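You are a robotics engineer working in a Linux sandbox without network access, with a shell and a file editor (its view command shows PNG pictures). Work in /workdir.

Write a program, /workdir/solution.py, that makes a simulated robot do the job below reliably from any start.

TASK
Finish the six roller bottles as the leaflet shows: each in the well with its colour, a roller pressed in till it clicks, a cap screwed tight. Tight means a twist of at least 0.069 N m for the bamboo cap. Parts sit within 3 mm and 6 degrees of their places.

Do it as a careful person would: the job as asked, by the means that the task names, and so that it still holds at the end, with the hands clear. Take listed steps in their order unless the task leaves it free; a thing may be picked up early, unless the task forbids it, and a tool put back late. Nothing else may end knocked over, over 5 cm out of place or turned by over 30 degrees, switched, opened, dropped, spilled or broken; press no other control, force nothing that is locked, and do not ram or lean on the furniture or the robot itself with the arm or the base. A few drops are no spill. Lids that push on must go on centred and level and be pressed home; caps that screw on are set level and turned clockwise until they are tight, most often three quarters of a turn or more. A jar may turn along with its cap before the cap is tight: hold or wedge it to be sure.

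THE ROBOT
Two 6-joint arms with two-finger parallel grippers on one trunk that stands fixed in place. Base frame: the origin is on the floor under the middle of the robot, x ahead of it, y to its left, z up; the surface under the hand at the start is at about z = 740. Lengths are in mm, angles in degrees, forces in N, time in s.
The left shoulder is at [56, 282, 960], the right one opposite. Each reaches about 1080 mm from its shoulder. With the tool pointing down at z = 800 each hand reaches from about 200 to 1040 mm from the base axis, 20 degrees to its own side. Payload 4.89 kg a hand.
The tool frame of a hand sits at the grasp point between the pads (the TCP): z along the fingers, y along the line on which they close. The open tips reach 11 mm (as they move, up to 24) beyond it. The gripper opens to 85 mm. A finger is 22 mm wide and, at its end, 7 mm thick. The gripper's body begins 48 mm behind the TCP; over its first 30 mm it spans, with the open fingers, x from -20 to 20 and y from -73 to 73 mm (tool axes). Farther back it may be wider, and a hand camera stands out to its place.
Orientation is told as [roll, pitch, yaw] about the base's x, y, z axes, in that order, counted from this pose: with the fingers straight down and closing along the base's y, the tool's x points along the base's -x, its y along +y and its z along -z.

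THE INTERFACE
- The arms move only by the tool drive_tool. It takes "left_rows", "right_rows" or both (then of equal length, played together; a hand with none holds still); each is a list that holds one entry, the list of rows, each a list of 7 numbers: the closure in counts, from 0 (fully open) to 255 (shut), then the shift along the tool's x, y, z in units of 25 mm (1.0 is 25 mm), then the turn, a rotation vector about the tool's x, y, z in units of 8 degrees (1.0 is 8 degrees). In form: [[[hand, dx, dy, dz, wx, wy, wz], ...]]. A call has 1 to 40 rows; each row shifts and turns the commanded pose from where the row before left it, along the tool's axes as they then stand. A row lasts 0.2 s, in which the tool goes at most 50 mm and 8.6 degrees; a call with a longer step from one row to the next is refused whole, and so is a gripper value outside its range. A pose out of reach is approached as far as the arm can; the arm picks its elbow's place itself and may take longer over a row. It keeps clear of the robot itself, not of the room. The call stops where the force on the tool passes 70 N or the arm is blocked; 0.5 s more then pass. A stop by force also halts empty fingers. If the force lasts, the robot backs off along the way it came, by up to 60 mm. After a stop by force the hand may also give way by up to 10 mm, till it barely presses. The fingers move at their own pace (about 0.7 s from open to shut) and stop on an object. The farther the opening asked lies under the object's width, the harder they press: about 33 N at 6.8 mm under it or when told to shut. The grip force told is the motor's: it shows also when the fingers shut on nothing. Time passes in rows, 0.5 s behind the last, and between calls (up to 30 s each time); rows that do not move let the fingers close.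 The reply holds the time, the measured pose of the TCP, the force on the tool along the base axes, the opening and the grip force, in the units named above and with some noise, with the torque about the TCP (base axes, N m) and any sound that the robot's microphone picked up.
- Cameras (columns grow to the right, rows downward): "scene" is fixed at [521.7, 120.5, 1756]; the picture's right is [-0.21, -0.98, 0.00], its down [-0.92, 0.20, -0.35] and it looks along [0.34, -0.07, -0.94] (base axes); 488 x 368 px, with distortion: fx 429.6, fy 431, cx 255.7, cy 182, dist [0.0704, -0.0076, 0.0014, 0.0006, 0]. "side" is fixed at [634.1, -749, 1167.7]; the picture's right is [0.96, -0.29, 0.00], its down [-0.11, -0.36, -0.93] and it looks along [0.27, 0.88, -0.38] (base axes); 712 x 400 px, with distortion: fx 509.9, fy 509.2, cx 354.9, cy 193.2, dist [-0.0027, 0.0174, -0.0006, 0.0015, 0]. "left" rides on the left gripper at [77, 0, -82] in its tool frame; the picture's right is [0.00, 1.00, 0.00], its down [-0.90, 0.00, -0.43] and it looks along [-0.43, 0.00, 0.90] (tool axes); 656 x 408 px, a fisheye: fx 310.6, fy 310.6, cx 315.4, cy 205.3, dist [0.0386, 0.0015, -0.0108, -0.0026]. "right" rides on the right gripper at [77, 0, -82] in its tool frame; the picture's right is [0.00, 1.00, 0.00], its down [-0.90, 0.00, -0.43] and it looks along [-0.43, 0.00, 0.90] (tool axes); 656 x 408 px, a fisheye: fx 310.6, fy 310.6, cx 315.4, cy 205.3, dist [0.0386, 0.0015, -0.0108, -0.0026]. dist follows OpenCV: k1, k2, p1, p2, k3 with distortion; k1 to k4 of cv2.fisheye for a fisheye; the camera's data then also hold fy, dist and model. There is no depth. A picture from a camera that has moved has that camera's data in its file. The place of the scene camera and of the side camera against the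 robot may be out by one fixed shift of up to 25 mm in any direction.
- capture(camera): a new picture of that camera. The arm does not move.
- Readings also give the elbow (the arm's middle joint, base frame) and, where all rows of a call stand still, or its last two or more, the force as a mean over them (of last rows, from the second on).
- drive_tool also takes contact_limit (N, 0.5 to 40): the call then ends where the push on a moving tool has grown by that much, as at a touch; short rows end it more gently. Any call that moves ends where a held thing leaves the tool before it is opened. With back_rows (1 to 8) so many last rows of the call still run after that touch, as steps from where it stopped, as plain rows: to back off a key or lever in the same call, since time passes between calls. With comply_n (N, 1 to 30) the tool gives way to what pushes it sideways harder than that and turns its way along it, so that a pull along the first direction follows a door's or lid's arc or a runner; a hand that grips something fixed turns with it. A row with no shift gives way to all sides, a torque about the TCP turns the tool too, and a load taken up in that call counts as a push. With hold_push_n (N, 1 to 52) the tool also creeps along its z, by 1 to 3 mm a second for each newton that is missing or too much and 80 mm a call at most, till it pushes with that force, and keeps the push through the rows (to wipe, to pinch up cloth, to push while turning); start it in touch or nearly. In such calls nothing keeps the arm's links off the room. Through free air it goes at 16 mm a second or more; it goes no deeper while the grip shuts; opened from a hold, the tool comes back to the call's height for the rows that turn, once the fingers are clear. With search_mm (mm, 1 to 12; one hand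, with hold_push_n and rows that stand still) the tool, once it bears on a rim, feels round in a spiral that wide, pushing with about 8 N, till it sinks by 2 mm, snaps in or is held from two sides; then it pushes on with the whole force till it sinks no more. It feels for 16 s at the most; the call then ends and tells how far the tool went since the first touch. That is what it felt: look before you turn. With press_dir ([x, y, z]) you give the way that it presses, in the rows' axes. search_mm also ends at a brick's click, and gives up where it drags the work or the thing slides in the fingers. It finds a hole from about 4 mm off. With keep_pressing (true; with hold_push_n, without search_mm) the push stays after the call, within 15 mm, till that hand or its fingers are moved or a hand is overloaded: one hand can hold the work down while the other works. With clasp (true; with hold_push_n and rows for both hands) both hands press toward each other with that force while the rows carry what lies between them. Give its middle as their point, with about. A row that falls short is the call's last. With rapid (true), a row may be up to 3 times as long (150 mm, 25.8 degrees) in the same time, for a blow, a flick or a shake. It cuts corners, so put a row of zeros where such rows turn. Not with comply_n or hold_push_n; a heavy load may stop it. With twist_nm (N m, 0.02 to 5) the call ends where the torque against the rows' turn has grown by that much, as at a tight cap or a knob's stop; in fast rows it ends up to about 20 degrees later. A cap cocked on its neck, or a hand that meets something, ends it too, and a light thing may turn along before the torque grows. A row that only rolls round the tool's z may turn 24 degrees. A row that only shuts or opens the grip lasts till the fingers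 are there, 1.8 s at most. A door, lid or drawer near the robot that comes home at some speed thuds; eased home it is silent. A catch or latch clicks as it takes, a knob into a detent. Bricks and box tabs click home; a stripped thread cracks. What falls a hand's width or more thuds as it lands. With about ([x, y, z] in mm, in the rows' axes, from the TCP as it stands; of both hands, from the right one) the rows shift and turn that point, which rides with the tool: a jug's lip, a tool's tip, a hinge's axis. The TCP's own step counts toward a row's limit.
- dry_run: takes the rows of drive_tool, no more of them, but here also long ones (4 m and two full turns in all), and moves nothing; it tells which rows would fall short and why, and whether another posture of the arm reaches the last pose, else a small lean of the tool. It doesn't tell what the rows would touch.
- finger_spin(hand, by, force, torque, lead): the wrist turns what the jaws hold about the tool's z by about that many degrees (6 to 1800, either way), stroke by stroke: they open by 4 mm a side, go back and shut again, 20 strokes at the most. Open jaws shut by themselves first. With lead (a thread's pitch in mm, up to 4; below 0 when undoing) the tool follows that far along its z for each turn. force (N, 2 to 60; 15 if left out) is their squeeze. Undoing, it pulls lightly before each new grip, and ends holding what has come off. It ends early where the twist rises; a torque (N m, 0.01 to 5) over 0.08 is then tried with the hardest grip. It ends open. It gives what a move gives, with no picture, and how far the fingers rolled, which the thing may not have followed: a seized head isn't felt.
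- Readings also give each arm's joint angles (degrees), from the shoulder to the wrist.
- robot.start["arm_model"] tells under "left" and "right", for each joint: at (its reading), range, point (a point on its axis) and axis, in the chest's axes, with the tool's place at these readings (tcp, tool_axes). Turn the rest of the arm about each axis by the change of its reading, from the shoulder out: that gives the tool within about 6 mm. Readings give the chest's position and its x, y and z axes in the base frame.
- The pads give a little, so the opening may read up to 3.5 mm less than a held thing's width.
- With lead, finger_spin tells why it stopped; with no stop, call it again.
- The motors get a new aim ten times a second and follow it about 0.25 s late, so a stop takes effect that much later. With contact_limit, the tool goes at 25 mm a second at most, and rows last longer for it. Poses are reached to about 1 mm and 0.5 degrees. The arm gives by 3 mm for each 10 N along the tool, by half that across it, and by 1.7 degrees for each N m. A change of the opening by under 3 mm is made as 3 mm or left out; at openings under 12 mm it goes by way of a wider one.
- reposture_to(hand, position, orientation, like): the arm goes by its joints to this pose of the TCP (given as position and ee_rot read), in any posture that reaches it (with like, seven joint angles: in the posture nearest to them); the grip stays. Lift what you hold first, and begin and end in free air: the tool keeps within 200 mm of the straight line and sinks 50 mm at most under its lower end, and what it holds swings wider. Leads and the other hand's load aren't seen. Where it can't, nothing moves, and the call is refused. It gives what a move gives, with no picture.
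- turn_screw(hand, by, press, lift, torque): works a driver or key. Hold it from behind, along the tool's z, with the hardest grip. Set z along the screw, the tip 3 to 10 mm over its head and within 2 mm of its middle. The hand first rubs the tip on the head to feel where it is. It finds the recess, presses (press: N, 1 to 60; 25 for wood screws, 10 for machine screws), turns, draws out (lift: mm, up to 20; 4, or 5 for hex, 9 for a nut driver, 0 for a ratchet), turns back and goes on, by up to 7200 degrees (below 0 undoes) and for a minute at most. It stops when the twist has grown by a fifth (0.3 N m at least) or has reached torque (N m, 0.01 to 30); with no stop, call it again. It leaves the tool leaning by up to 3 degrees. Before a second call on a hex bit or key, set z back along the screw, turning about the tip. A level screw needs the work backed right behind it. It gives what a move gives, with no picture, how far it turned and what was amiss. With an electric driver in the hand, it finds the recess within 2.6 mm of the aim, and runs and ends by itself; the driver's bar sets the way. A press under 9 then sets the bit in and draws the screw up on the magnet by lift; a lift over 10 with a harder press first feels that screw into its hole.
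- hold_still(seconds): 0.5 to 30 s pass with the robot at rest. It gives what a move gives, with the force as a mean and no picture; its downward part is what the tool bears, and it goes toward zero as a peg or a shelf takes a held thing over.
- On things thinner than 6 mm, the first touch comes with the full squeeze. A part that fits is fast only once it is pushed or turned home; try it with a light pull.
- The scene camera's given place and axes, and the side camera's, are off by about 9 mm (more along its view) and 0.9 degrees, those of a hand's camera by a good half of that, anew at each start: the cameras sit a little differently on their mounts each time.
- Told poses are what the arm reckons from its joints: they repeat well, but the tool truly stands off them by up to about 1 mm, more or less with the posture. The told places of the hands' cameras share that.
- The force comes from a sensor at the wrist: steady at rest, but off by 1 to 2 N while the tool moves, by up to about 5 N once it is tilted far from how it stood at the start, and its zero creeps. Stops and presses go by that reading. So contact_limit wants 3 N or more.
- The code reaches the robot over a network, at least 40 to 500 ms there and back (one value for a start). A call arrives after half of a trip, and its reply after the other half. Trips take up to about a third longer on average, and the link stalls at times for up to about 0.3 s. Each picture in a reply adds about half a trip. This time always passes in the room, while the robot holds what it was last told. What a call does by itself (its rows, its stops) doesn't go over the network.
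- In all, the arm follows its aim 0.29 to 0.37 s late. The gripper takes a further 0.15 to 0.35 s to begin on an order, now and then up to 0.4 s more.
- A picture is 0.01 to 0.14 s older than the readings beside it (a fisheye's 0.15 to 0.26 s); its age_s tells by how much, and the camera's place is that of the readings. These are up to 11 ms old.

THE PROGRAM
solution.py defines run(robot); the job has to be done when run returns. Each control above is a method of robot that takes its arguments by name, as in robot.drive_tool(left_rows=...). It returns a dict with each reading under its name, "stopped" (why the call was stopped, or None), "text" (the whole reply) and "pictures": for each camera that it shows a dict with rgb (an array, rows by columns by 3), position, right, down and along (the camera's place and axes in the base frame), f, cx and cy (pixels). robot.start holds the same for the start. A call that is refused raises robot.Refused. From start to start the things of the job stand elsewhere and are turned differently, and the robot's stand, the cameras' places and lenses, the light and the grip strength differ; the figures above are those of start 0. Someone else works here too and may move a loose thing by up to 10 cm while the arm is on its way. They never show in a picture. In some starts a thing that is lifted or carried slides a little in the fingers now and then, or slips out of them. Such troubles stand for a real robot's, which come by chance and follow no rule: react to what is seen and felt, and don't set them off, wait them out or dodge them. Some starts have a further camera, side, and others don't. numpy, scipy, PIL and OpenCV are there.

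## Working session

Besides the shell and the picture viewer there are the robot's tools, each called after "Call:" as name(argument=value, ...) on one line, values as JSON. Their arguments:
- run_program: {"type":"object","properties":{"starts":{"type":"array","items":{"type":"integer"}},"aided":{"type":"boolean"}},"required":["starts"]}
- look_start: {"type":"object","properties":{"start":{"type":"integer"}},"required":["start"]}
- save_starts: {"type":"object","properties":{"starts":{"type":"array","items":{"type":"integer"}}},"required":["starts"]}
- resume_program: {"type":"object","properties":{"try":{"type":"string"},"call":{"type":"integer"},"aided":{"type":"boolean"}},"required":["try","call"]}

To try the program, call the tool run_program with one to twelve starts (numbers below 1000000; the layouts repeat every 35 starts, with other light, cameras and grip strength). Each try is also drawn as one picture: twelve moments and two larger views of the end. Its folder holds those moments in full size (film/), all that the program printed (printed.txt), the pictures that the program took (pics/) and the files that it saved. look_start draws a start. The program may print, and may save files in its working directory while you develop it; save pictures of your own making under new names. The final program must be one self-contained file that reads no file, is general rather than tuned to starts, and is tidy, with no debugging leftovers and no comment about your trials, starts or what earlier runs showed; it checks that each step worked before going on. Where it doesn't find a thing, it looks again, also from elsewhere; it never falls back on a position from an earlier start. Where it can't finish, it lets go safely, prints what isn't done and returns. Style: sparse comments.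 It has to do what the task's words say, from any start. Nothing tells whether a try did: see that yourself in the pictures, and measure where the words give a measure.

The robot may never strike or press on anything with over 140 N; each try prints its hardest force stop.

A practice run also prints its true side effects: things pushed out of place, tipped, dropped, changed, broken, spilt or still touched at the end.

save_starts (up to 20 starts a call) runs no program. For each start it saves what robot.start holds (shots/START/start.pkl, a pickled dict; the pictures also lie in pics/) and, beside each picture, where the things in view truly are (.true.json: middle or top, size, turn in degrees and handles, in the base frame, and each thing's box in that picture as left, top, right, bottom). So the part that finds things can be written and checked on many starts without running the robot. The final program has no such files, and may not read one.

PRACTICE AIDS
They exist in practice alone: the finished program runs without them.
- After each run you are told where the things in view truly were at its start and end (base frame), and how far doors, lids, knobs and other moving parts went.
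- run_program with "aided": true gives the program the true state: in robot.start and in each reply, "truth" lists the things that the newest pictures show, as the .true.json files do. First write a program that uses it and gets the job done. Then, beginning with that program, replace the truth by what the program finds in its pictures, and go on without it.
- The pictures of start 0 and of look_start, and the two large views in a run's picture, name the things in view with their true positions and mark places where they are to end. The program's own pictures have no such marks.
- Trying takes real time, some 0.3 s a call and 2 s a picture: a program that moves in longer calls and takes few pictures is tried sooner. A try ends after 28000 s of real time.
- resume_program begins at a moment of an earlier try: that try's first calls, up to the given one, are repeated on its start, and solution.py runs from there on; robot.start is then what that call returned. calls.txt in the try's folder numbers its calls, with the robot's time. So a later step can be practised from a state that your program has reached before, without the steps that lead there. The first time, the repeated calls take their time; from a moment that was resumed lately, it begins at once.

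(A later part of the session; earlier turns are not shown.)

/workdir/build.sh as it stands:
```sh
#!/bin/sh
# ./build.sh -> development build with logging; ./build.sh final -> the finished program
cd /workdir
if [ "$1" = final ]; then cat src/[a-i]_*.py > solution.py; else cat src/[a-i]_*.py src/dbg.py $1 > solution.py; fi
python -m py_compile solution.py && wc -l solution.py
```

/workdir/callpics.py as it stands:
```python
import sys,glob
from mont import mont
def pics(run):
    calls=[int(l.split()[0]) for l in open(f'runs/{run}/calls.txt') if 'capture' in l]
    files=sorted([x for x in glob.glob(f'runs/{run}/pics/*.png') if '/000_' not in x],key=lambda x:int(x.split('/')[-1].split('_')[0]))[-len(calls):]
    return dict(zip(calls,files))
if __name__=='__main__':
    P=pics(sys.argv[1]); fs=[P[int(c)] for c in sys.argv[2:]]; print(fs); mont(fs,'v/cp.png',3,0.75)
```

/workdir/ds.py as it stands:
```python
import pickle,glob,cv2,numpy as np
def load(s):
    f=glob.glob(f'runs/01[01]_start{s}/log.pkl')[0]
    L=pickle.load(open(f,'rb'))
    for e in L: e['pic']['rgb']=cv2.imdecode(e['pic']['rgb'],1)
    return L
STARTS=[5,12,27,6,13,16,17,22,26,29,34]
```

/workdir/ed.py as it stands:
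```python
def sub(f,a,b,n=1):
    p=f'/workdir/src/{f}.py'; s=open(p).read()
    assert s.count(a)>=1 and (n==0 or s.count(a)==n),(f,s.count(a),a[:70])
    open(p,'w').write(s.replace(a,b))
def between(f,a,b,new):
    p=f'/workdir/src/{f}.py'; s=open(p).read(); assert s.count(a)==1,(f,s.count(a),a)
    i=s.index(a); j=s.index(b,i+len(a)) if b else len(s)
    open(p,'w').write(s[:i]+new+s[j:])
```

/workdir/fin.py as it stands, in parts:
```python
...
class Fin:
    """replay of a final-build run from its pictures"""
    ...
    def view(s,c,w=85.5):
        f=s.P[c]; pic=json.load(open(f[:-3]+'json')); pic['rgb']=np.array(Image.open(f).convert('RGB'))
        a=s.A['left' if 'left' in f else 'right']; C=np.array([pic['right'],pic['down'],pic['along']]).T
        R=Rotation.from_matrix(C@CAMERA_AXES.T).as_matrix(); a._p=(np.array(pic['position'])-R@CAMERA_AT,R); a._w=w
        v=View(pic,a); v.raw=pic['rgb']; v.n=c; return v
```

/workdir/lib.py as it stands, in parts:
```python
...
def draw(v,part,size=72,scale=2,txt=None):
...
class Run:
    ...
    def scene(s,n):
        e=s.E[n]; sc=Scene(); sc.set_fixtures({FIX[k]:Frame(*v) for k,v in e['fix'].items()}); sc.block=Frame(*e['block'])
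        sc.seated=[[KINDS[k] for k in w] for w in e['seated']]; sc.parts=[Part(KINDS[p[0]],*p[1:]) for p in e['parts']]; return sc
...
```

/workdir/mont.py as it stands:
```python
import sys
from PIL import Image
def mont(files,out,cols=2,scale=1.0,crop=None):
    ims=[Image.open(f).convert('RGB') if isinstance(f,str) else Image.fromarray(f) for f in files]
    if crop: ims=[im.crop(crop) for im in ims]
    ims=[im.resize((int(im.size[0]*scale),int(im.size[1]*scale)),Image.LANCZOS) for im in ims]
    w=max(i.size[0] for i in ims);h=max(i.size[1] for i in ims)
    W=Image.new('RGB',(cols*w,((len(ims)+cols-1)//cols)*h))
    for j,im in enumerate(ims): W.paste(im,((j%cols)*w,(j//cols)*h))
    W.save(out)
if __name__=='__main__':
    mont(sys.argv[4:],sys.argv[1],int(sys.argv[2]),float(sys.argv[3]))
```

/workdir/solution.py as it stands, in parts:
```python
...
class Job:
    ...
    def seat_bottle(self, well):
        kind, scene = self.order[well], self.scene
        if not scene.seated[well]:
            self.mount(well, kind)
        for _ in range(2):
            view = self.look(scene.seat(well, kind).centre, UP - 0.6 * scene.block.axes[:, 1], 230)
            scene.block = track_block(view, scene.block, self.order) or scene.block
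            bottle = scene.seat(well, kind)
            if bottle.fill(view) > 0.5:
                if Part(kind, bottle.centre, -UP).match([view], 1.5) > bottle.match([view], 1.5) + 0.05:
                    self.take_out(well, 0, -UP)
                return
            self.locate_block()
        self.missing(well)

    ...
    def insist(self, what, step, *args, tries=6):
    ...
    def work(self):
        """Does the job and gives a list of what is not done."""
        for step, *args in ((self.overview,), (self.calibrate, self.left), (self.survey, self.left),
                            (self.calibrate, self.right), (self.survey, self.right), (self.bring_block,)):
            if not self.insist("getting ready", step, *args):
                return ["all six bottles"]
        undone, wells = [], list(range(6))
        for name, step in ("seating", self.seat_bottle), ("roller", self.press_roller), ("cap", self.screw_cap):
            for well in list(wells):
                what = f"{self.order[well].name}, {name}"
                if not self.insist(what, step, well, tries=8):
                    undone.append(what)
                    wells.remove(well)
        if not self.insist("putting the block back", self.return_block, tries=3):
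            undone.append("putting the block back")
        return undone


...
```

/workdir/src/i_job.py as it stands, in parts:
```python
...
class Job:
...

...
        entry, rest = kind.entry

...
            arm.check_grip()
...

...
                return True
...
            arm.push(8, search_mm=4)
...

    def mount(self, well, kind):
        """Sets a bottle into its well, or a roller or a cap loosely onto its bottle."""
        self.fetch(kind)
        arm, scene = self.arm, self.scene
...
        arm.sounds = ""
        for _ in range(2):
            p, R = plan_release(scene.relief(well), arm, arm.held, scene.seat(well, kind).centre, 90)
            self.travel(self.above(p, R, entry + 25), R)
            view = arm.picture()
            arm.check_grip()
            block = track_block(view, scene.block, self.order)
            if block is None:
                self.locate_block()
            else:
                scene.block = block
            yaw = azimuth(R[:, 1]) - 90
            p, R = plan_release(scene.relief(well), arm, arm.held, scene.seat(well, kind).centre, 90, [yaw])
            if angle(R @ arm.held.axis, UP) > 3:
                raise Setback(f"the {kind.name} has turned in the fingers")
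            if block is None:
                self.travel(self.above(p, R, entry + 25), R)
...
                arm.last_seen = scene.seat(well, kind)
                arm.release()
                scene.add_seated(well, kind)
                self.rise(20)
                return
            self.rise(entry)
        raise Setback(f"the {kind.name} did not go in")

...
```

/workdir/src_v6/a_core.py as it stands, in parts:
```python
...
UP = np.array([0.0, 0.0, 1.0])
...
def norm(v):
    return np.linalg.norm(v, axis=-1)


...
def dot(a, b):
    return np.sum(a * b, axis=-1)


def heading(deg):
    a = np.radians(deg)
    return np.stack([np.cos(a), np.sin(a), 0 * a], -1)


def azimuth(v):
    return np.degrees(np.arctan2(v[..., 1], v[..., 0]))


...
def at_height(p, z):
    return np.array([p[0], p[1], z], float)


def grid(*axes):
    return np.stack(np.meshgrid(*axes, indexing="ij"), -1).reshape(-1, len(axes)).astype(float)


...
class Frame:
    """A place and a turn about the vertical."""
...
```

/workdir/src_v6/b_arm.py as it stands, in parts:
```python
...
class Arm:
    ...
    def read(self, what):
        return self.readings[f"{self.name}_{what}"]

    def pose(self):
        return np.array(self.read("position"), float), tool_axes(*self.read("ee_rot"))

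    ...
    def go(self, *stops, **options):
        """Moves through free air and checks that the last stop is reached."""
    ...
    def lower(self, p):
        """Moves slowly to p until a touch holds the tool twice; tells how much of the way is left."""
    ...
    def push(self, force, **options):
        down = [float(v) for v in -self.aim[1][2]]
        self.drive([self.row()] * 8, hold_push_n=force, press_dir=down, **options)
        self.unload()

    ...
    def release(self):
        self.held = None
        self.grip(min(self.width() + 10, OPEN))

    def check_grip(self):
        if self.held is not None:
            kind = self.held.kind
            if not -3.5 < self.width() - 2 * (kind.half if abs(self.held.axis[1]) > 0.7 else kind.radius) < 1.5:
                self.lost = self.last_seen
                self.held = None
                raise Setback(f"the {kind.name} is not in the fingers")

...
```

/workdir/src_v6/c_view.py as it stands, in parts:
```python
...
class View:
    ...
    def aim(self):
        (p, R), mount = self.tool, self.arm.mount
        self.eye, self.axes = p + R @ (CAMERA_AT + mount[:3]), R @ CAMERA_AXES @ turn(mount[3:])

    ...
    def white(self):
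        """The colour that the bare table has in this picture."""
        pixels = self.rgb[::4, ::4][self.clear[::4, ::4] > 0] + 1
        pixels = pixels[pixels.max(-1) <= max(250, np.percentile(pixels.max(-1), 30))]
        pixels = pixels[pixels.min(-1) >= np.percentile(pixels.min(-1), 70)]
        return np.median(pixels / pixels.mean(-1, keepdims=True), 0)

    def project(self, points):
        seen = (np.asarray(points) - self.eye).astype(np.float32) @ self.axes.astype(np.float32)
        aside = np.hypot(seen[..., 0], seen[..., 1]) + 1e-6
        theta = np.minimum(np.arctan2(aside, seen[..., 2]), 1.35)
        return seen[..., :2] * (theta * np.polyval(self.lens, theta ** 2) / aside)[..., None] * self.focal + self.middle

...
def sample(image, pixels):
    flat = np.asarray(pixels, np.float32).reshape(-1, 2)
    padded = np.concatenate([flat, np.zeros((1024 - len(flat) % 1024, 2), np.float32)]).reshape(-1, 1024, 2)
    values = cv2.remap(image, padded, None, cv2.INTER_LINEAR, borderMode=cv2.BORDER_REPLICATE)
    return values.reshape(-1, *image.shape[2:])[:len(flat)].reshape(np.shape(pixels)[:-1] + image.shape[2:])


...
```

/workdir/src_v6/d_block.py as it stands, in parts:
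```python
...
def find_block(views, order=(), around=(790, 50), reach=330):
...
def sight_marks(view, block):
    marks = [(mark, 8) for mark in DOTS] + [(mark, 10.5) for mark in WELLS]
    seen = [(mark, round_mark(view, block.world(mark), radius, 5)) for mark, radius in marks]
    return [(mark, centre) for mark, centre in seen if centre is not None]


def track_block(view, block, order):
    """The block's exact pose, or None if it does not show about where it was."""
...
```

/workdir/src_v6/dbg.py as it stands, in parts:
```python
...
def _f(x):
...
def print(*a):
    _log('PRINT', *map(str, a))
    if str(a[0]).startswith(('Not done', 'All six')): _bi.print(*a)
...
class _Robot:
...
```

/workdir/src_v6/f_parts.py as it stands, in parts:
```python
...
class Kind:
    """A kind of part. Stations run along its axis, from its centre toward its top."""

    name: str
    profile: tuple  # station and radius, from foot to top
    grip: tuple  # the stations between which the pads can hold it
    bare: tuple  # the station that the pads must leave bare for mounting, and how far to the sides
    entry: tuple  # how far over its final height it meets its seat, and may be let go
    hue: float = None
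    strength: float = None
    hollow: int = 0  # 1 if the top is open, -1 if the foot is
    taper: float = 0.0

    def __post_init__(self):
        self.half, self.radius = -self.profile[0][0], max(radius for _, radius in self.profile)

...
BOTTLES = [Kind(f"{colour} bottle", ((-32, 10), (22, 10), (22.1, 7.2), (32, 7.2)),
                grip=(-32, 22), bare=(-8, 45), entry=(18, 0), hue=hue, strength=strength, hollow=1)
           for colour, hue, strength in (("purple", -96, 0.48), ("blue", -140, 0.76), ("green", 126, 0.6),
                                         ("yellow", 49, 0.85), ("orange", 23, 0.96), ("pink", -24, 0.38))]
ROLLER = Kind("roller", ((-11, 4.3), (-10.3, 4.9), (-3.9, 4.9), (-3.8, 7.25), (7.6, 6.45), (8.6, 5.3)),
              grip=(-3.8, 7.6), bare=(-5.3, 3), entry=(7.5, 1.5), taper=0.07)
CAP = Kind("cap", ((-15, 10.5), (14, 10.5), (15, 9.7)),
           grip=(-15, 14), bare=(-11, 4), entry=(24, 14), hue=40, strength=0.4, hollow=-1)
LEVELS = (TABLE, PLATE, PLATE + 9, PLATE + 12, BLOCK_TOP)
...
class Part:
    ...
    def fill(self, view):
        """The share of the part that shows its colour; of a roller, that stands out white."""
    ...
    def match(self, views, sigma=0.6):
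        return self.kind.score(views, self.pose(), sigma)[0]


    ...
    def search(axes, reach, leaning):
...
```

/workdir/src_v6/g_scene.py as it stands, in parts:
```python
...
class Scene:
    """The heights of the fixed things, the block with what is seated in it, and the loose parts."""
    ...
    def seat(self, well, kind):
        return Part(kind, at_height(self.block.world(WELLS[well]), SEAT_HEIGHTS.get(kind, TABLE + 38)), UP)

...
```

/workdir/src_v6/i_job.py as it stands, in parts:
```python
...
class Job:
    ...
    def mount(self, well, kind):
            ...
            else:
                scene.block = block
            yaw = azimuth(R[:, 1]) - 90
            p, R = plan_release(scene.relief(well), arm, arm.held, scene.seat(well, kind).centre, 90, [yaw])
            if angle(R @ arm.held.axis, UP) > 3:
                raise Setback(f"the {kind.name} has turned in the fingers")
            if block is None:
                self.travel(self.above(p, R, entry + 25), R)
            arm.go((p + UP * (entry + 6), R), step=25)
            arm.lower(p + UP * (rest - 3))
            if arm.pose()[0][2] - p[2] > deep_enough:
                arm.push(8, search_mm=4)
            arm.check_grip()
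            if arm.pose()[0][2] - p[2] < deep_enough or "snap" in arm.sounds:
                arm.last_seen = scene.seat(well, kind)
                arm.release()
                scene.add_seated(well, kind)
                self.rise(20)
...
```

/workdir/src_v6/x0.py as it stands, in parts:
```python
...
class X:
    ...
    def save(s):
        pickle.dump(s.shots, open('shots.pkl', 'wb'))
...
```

View /workdir/v/a.png

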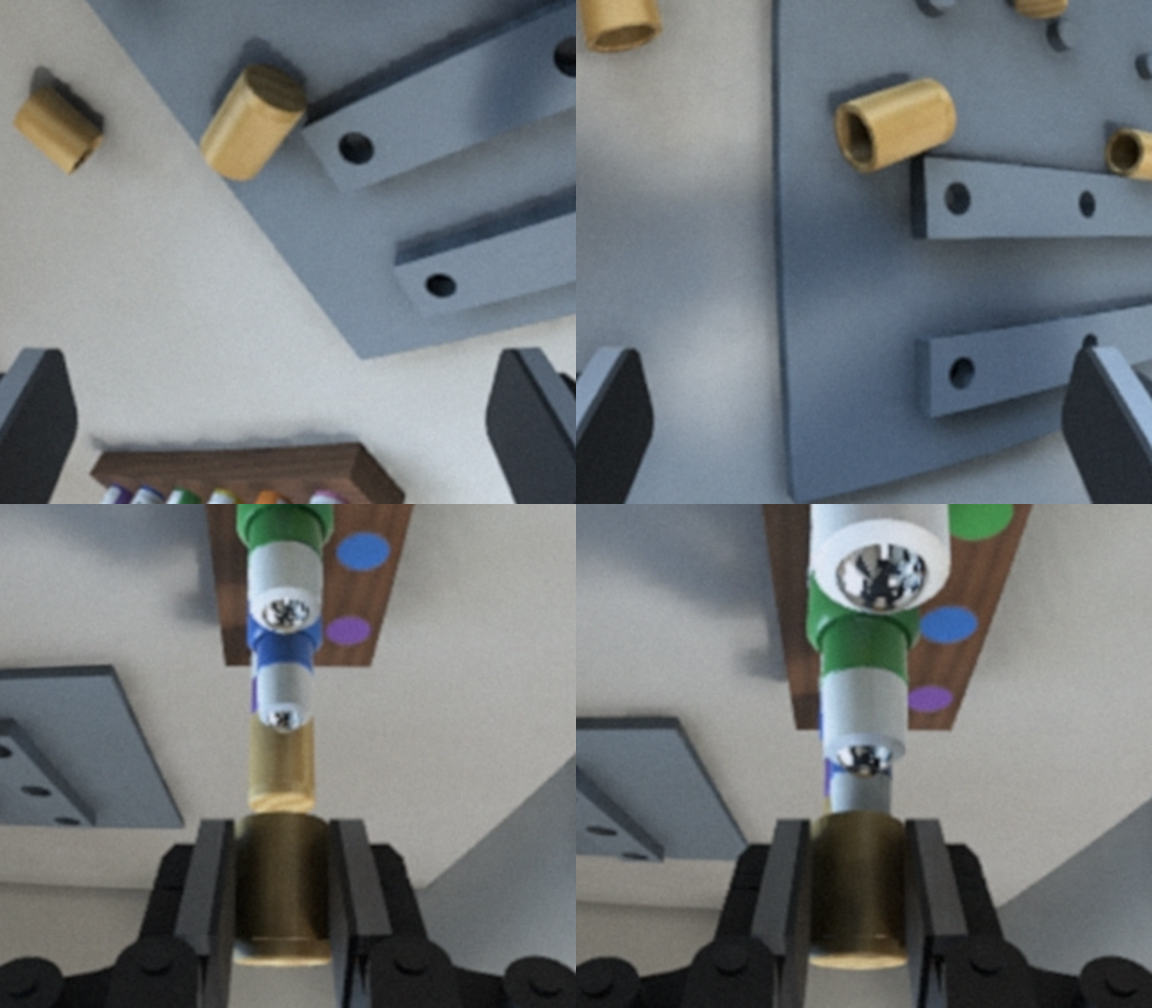

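```bash
cd /workdir
cat > e20.py <<'EOF'
from ed import *
between('i_job','            arm.go((p + UP * (entry + 6), R), step=25)\n','                arm.last_seen = scene.seat(well, kind)','''            if self.insert(p, R):
''')
sub('i_job','''        entry, rest = kind.entry
        deep_enough = max(rest + 3.5, entry / 2)
        arm.sounds = ""
''','''        entry, _ = kind.entry
        arm.sounds = ""
''')
sub('i_job','''    def mount(self, well, kind):''','''    def insert(self, p, R):
        """Lowers the held part toward its seat; tells whether it is deep enough to be let go."""
        arm, kind = self.arm, self.arm.held.kind
        entry, rest = kind.entry

        def deep_enough():
            arm.check_grip()
            return arm.pose()[0][2] - p[2] < max(rest + 3.5, entry / 2) or "snap" in arm.sounds

        # A cap must not reach its thread while it is held, so it is tried at several places instead of pushed.
        for aside in [0, *3 * heading(np.arange(0, 360, 60.0))] if kind is CAP else [0]:
            arm.go((p + aside + UP * (entry + 6), R), step=25)
            arm.lower(p + aside + UP * (rest - 3))
            if deep_enough():
                return True
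        if kind is not CAP:
            arm.push(8, search_mm=4)
        return deep_enough()

    def mount(self, well, kind):''')
EOF
python e20.py; sed -n '/    def mount/,/did not go in/p' src/i_job.py
python - <<'EOF'
import glob,re,numpy as np
D={}
for f in sorted(glob.glob('runs/02[0479]*/log.txt')+glob.glob('runs/019*/log.txt')):
    kind=None
    for l in open(f):
        m=re.search(r' pick <(\w+)',l)
        if m: kind=m[1] if m[1] in('cap','roller') else 'bottle'; D.setdefault(kind,[]).append(-9)
        m=re.search(r'(INHAND|SLIP) (\[.*?\]) tilt\S+ down (\[.*?\])',l)
        if m and kind: D[kind][-1]=max(D[kind][-1],np.dot(eval(m[2]),eval(m[3])))
for k,v in D.items(): v=np.array(v); v=v[v>-9]; print(k,len(v),np.sort(v)[-14:].round(1))
EOF
```

```text
    def mount(self, well, kind):
        """Sets a bottle into its well, or a roller or a cap loosely onto its bottle."""
        self.fetch(kind)
        arm, scene = self.arm, self.scene
        entry, _ = kind.entry
        arm.sounds = ""
        for _ in range(2):
            p, R = plan_release(scene.relief(well), arm, arm.held, scene.seat(well, kind).centre, 90)
            self.travel(self.above(p, R, entry + 25), R)
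            view = arm.picture()
            arm.check_grip()
            block = track_block(view, scene.block, self.order)
            if block is None:
                self.locate_block()
            else:
                scene.block = block
            yaw = azimuth(R[:, 1]) - 90
            p, R = plan_release(scene.relief(well), arm, arm.held, scene.seat(well, kind).centre, 90, [yaw])
            if angle(R @ arm.held.axis, UP) > 3:
                raise Setback(f"the {kind.name} has turned in the fingers")
            if block is None:
                self.travel(self.above(p, R, entry + 25), R)
            if self.insert(p, R):
                arm.last_seen = scene.seat(well, kind)
                arm.release()
                scene.add_seated(well, kind)
                self.rise(20)
                return
            self.rise(entry)
        raise Setback(f"the {kind.name} did not go in")
bottle 372 [ 1.7  1.9  1.9  2.   2.2  2.3  2.4  2.5  2.7  2.8  2.8  4.1  9.7 19.4]
roller 395 [2.3 2.3 2.3 2.4 2.4 2.7 2.7 2.8 2.9 3.1 3.3 3.3 3.6 4.1]
cap 295 [1.  1.1 1.1 1.2 1.2 1.3 1.3 1.3 1.3 1.7 2.  2.4 2.5 3.4]
```

```bash
cd /workdir; cat > e21.py <<'EOF'
from ed import *
sub('f_parts','it meets its seat, and may be let go','it meets its seat, may be let go, and is lowered at most')
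sub('f_parts','entry=(18, 0)','entry=(18, 9, -3)')
sub('f_parts','entry=(7.5, 1.5)','entry=(7.5, 5, -1.5)')
sub('f_parts','entry=(24, 14)','entry=(24, 17.5, 13)')
sub('i_job','entry, rest = kind.entry','entry, enough, lowest = kind.entry')
sub('i_job','< max(rest + 3.5, entry / 2) or','< enough or')
sub('i_job','UP * (rest - 3))','UP * lowest)')
sub('i_job','''        arm, scene = self.arm, self.scene
        entry, _ = kind.entry
''','''        arm, scene, entry = self.arm, self.scene, kind.entry[0]
''')
EOF
python e21.py
cat > src/x7.py <<'EOF'

def run(robot):
    job = Job(_Robot(robot)); arm = job.arm; p, R = arm.pose(); arm.opening = 0
    arm.held = Part(CAP, R.T @ [0, 19, -12], R[2]); p = at_height(p, 827)
    for off in ([0, 0, 0], [4, 0, 0], [0, 4, 0], [0, -4, 0], [-3, 3, 0]):
        c = _ST['calls']; ok = job.insert(p + off, R)
        _bi.print(off, ok, _ST['calls'] - c, _f(arm.pose()[0] - p), arm.read('force'))
        if off != [-3, 3, 0]: arm.go((arm.aim[0] + 20 * UP, R))
    arm.release(); arm.go((arm.aim[0] + 40 * UP, R)); robot.capture(camera='right')
EOF
./build.sh src/x7.py; awk '$4=="capture" && $1>160 && $1<260 {printf "%s ", $1}' runs/034_start257/calls.txt
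```

```text
1747 solution.py
163 165 167 174 176 184 186 188 190 194 198 200 202 204 206 208 215 222 224 226 228 232 236 238 240 242 244 246 253 255 
```

Call:
resume_program(try="034_start263", call=518, aided=true)

```text
start 263: the program ran to its end; ended at 1002 s after 74 calls; force stops 0; side effects: none; picture: runs/036_start263/film.png
truly, at the start (base frame, mm): bottle block middle [754.0, 51.0, 752.0], turned -80.0 degrees; purple roller bottle middle [823.0, 291.0, 780.0], turned -130.0 degrees; blue roller bottle middle [881.0, 491.0, 750.0], turned -4.0 degrees; green roller bottle middle [797.0, 366.0, 780.0], turned -99.0 degrees; yellow roller bottle middle [810.0, 240.0, 780.0], turned -141.0 degrees; orange roller bottle middle [937.0, 313.0, 780.0], turned -162.0 degrees; pink roller bottle middle [931.0, 180.0, 750.0], turned -1.0 degrees; steel roller middle [655.0, -211.0, 747.0], turned 139.0 degrees; bamboo cap middle [873.0, -141.0, 758.0], turned 152.0 degrees; steel roller middle [644.0, -301.0, 747.0], turned -75.0 degrees; bamboo cap middle [783.0, -322.0, 758.0], turned 165.0 degrees; steel roller middle [739.0, -334.0, 755.0], turned -146.0 degrees; bamboo cap middle [831.0, -52.0, 750.0], turned -76.0 degrees; steel roller middle [863.0, -305.0, 755.0], turned -12.0 degrees; bamboo cap middle [797.0, -260.0, 758.0], turned 178.0 degrees; steel roller middle [955.0, -186.0, 747.0], turned 17.0 degrees
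truly, at the end (base frame, mm): bottle block middle [593.0, 64.0, 752.0], turned -91.0 degrees; purple roller bottle middle [601.0, 164.0, 778.0], turned 147.0 degrees; blue roller bottle middle [601.0, 123.0, 778.0], turned 33.0 degrees; green roller bottle middle [601.0, 84.0, 778.0], turned 172.0 degrees; yellow roller bottle middle [600.0, 43.0, 778.0], turned 133.0 degrees; orange roller bottle middle [599.0, 4.0, 778.0], turned -73.0 degrees; pink roller bottle middle [598.0, -36.0, 778.0], turned 101.0 degrees; steel roller middle [599.0, 4.0, 814.0], turned 146.0 degrees; bamboo cap middle [872.0, -141.0, 758.0], turned 152.0 degrees; steel roller middle [601.0, 123.0, 814.0], turned 151.0 degrees; bamboo cap middle [601.0, 164.0, 815.0], turned 97.0 degrees; bamboo cap middle [831.0, -52.0, 750.0], turned -76.0 degrees; steel roller middle [601.0, 84.0, 814.0], turned -115.0 degrees; bamboo cap middle [797.0, -260.0, 758.0], turned -180.0 degrees; steel roller middle [598.0, -36.0, 814.0], turned -156.0 degrees; bamboo cap middle [601.0, 123.0, 820.0], turned -78.0 degrees
[0, 0, 0] True 2 [-0.2,0.0,12.1] [1.2, 0.6, -2.1]
[4, 0, 0] False 21 [6.4,-2.4,23.8] [2.1, 0.4, -1.7]
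[0, 4, 0] True 3 [0.3,4.4,13.0] [1.2, 0.8, -1.9]
[0, -4, 0] False 21 [1.5,-6.7,23.4] [1.7, 0.8, -1.6]
[-3, 3, 0] True 20 [-1.6,-0.1,12.9] [1.9, 0.7, -2.4]
```

```bash
cd /workdir; python - <<'EOF'
from ed import *
sub('i_job','[0, *3 * heading','[0, *3.5 * heading')
EOF
cat > t78.py <<'EOF'
from fin import *
F=Fin('034_start257'); sc=F.sc; ims=[]
v=F.view(186); sc.block=track_block(v,find_block([v],BOTTLES,(600,60),150),BOTTLES)
for c in (184,186,188,190,222,226):
    v=F.view(c); print(c,[round(sc.seat(w,k).fill(v),2) for w,k in enumerate(BOTTLES)],v.white().round(2))
    b=sc.seat(4,BOTTLES[4]); px=v.project(b.centre+grid([0],[0],[-15,13,18])); t=sample(v.tint,px); print('   ',sample(v.rgb,px).round().tolist(),azimuth(t).round(),norm(t).round(2))
    ims.append(draw(v,b,110,2))
Image.fromarray(np.hstack(ims)).save('v/a.png')
EOF
python t78.py | sed 's/np.float64//g'
```

```text
Traceback (most recent call last):
  File "/workdir/t78.py", line 5, in <module>
    v=F.view(c); print(c,[round(sc.seat(w,k).fill(v),2) for w,k in enumerate(BOTTLES)],v.white().round(2))
                                ~~~~~~~^^^^^
  File "/workdir/src/g_scene.py", line 39, in seat
    return Part(kind, at_height(self.block.world(WELLS[well]), SEAT_HEIGHTS.get(kind, TABLE + 38)), UP)
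                                ^^^^^^^^^^^^^^^^
AttributeError: 'NoneType' object has no attribute 'world'
```

View /workdir/v/a.png

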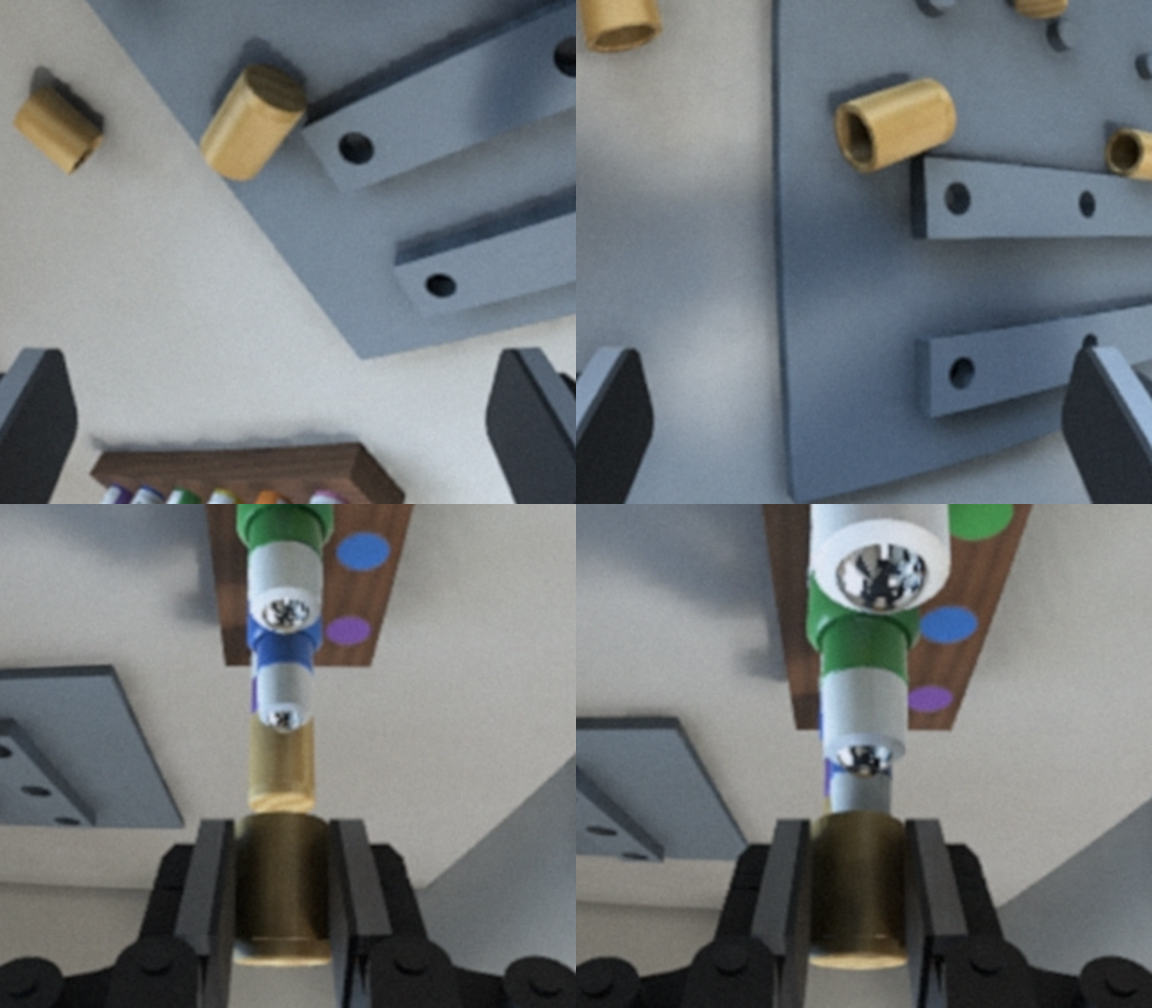

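```bash
cd /workdir; python callpics.py 034_start257 163 184 186 188 190 222
```

```text
['runs/034_start257/pics/194_left.png', 'runs/034_start257/pics/217_left.png', 'runs/034_start257/pics/219_left.png', 'runs/034_start257/pics/221_left.png', 'runs/034_start257/pics/223_left.png', 'runs/034_start257/pics/258_left.png']
```

View /workdir/v/cp.png

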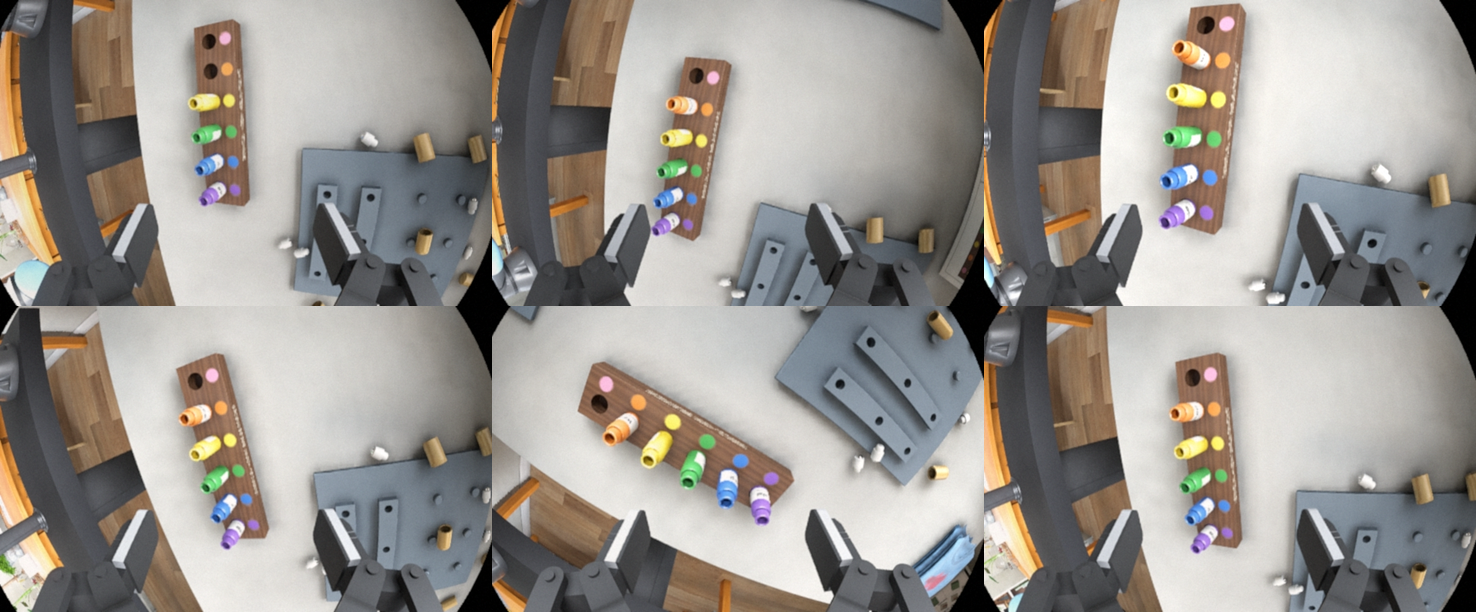

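```bash
cd /workdir
cat > t78.py <<'EOF'
from fin import *
F=Fin('034_start257'); sc=F.sc; ims=[]; print(F.A['left'].mount.round(1))
for c in (184,186,188,190,222,226):
    v=F.view(c); f=find_block([v],BOTTLES,(600,60),150); t=track_block(v,f,BOTTLES); sc.block=t or f
    print(c,f.origin[:2].round(),bool(t),len(sight_marks(v,f)),np.round([sc.seat(w,k).fill(v) for w,k in enumerate(BOTTLES)],2),np.round([sc.seat(w,k).match([v],1.5) for w,k in enumerate(BOTTLES)],2))
    b=sc.seat(4,BOTTLES[4]); px=v.project(b.centre+grid([0],[0],[-15,18,23,28])); t=sample(v.tint,px)
    if c<189: print('   ',sample(v.rgb,px).astype(int).tolist(),azimuth(t).round(),norm(t).round(2))
    ims.append(draw(v,b,72,3))
Image.fromarray(np.hstack(ims)).save('v/b.png')
EOF
python t78.py
```

```text
[ 2.3 -1.8 -0.9  0.4  1.   0.2]
184 [581.  94.] True 12 [0.57 0.57 0.8  0.66 0.39 0.  ] [0.23 0.29 0.35 0.25 0.18 0.03]
    [[241, 234, 228], [248, 216, 159], [169, 133, 101], [112, 44, 8]] [14. 40. 28. 20.] [0.03 0.33 0.39 1.35]
186 [611.  73.] False 2 [0.   0.   0.   0.   0.14 0.02] [0.02 0.01 0.02 0.02 0.02 0.03]
    [[162, 123, 97], [152, 114, 91], [142, 105, 84], [137, 102, 81]] [22. 22. 20. 21.] [0.39 0.39 0.39 0.39]
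188 [580.  94.] True 10 [0.59 0.59 0.8  0.5  0.36 0.  ] [0.26 0.28 0.34 0.2  0.22 0.03]
    [[248, 243, 238], [253, 218, 156], [184, 140, 109], [88, 31, 5]] [ 1. 40. 24. 18.] [0.01 0.36 0.4  1.35]
190 [582.  96.] True 10 [0.59 0.61 0.79 0.68 0.43 0.  ] [0.25 0.31 0.35 0.24 0.19 0.02]
222 [580.  95.] True 11 [0.57 0.57 0.82 0.61 0.39 0.  ] [0.26 0.29 0.35 0.22 0.17 0.03]
226 [561.  29.] False 2 [0.   0.   0.07 0.   0.   0.  ] [0.03 0.01 0.03 0.01 0.02 0.03]
```

```bash
cd /workdir
cat > t79.py <<'EOF'
from lib import *
out=[]
for run in sys.argv[2:]:
    r=Run(run); last=0
    for n,e in enumerate(r.E):
        k=sum(map(len,e['seated']))
        if k!=last and 0<k<=6 and not e['held'] and max(map(len,e['seated']))==1:
            v=r.view(n); sc=Scene(); b=Frame(*e['block']); sc.block=track_block(v,b,BOTTLES) or b
            for w in (k-1,k):
                if w<6:
                    p=sc.seat(w,BOTTLES[w]); there=any(norm(p.centre-t['centre'])<5 for t in e['truth'])
                    out.append((run,n,w,there,p.fill(v),p.match([v],1.5)))
        last=k
pickle.dump(out,open(sys.argv[1],'wb'))
EOF
(timeout 550 python t79.py f1.pkl $(cd runs; ls -d 029_* 027_* 024_* | grep -v 191) > o1.txt 2>&1 & timeout 550 python t79.py f2.pkl $(cd runs; ls -d 019_* 020_* | grep -v -E 'start(20|32)$') > o2.txt 2>&1; wait); tail -n 2 o1.txt o2.txt
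python - <<'EOF'
import pickle,numpy as np
D=pickle.load(open('f1.pkl','rb'))+pickle.load(open('f2.pkl','rb'))
for w in range(6):
    for there in (1,0):
        A=np.array([d[4:] for d in D if d[2]==w and d[3]==there])
        if len(A):
            S=np.sort(np.column_stack([A,A[:,0]+2*A[:,1]]),0); print(w,there,len(A),*(S[:3] if there else S[-3:]).T.round(2))
EOF
```

```text
==> o1.txt <==

==> o2.txt <==
0 1 48 [0.59 0.59 0.59] [0.18 0.21 0.22] [0.95 1.   1.03]
1 1 48 [0.57 0.59 0.59] [0.23 0.24 0.24] [1.07 1.07 1.08]
1 0 48 [0. 0. 0.] [0.03 0.03 0.03] [0.05 0.06 0.06]
2 1 48 [0.59 0.59 0.59] [0.16 0.18 0.19] [0.96 0.98 0.98]
2 0 48 [0. 0. 0.] [0.03 0.03 0.03] [0.05 0.05 0.06]
3 1 48 [0.61 0.62 0.64] [0.19 0.22 0.22] [0.99 1.07 1.12]
3 0 48 [0. 0. 0.] [0.03 0.03 0.03] [0.06 0.06 0.06]
4 1 47 [0.62 0.62 0.64] [0.18 0.18 0.19] [0.99 0.99 1.  ]
4 0 49 [0.41 0.45 0.48] [0.06 0.06 0.07] [0.52 0.53 0.55]
5 1 48 [0.59 0.62 0.64] [0.2  0.2  0.21] [1.05 1.06 1.07]
5 0 47 [0.   0.02 0.11] [0.03 0.03 0.05] [0.06 0.08 0.2 ]
```

```bash
cd /workdir; cat > e22.py <<'EOF'
from ed import *
sub('i_job','''            if bottle.fill(view) > 0.5:
                if Part(kind, bottle.centre, -UP).match([view], 1.5) > bottle.match([view], 1.5) + 0.05:
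''','''            upright, inverted = (Part(kind, bottle.centre, axis).match([view], 1.5) for axis in (UP, -UP))
            if bottle.fill(view) + 4 * max(upright, inverted) > 0.9:
                if inverted > upright + 0.05:
''')
sub('i_job','''                    wells.remove(well)
''','''                    wells.remove(well)
                    if not self.insist("finding the block", self.locate_block, tries=3):
                        return undone + ["all later steps"]
''')
EOF
python e22.py; sed -i 's/p.match(\[v\],1.5)))/max(Part(p.kind,p.centre,a).match([v],1.5) for a in (UP,-UP))))/' t79.py
(timeout 550 python t79.py f1.pkl $(cd runs; ls -d 029_* 027_* 024_* | grep -v 191) > o1.txt 2>&1 & timeout 550 python t79.py f2.pkl $(cd runs; ls -d 019_* 020_* | grep -v -E 'start(20|32)$') > o2.txt 2>&1; wait)
python - <<'EOF'
import pickle,numpy as np
D=pickle.load(open('f1.pkl','rb'))+pickle.load(open('f2.pkl','rb'))
print(np.sort([d[4]+4*d[5] for d in D if d[3]])[:4].round(2),np.sort([d[4]+4*d[5] for d in D if not d[3]])[-4:].round(2))
EOF
./build.sh; cp -r src src_v7
```

```text
[1.31 1.32 1.35 1.35] [0.66 0.68 0.69 0.8 ]
1741 solution.py
```

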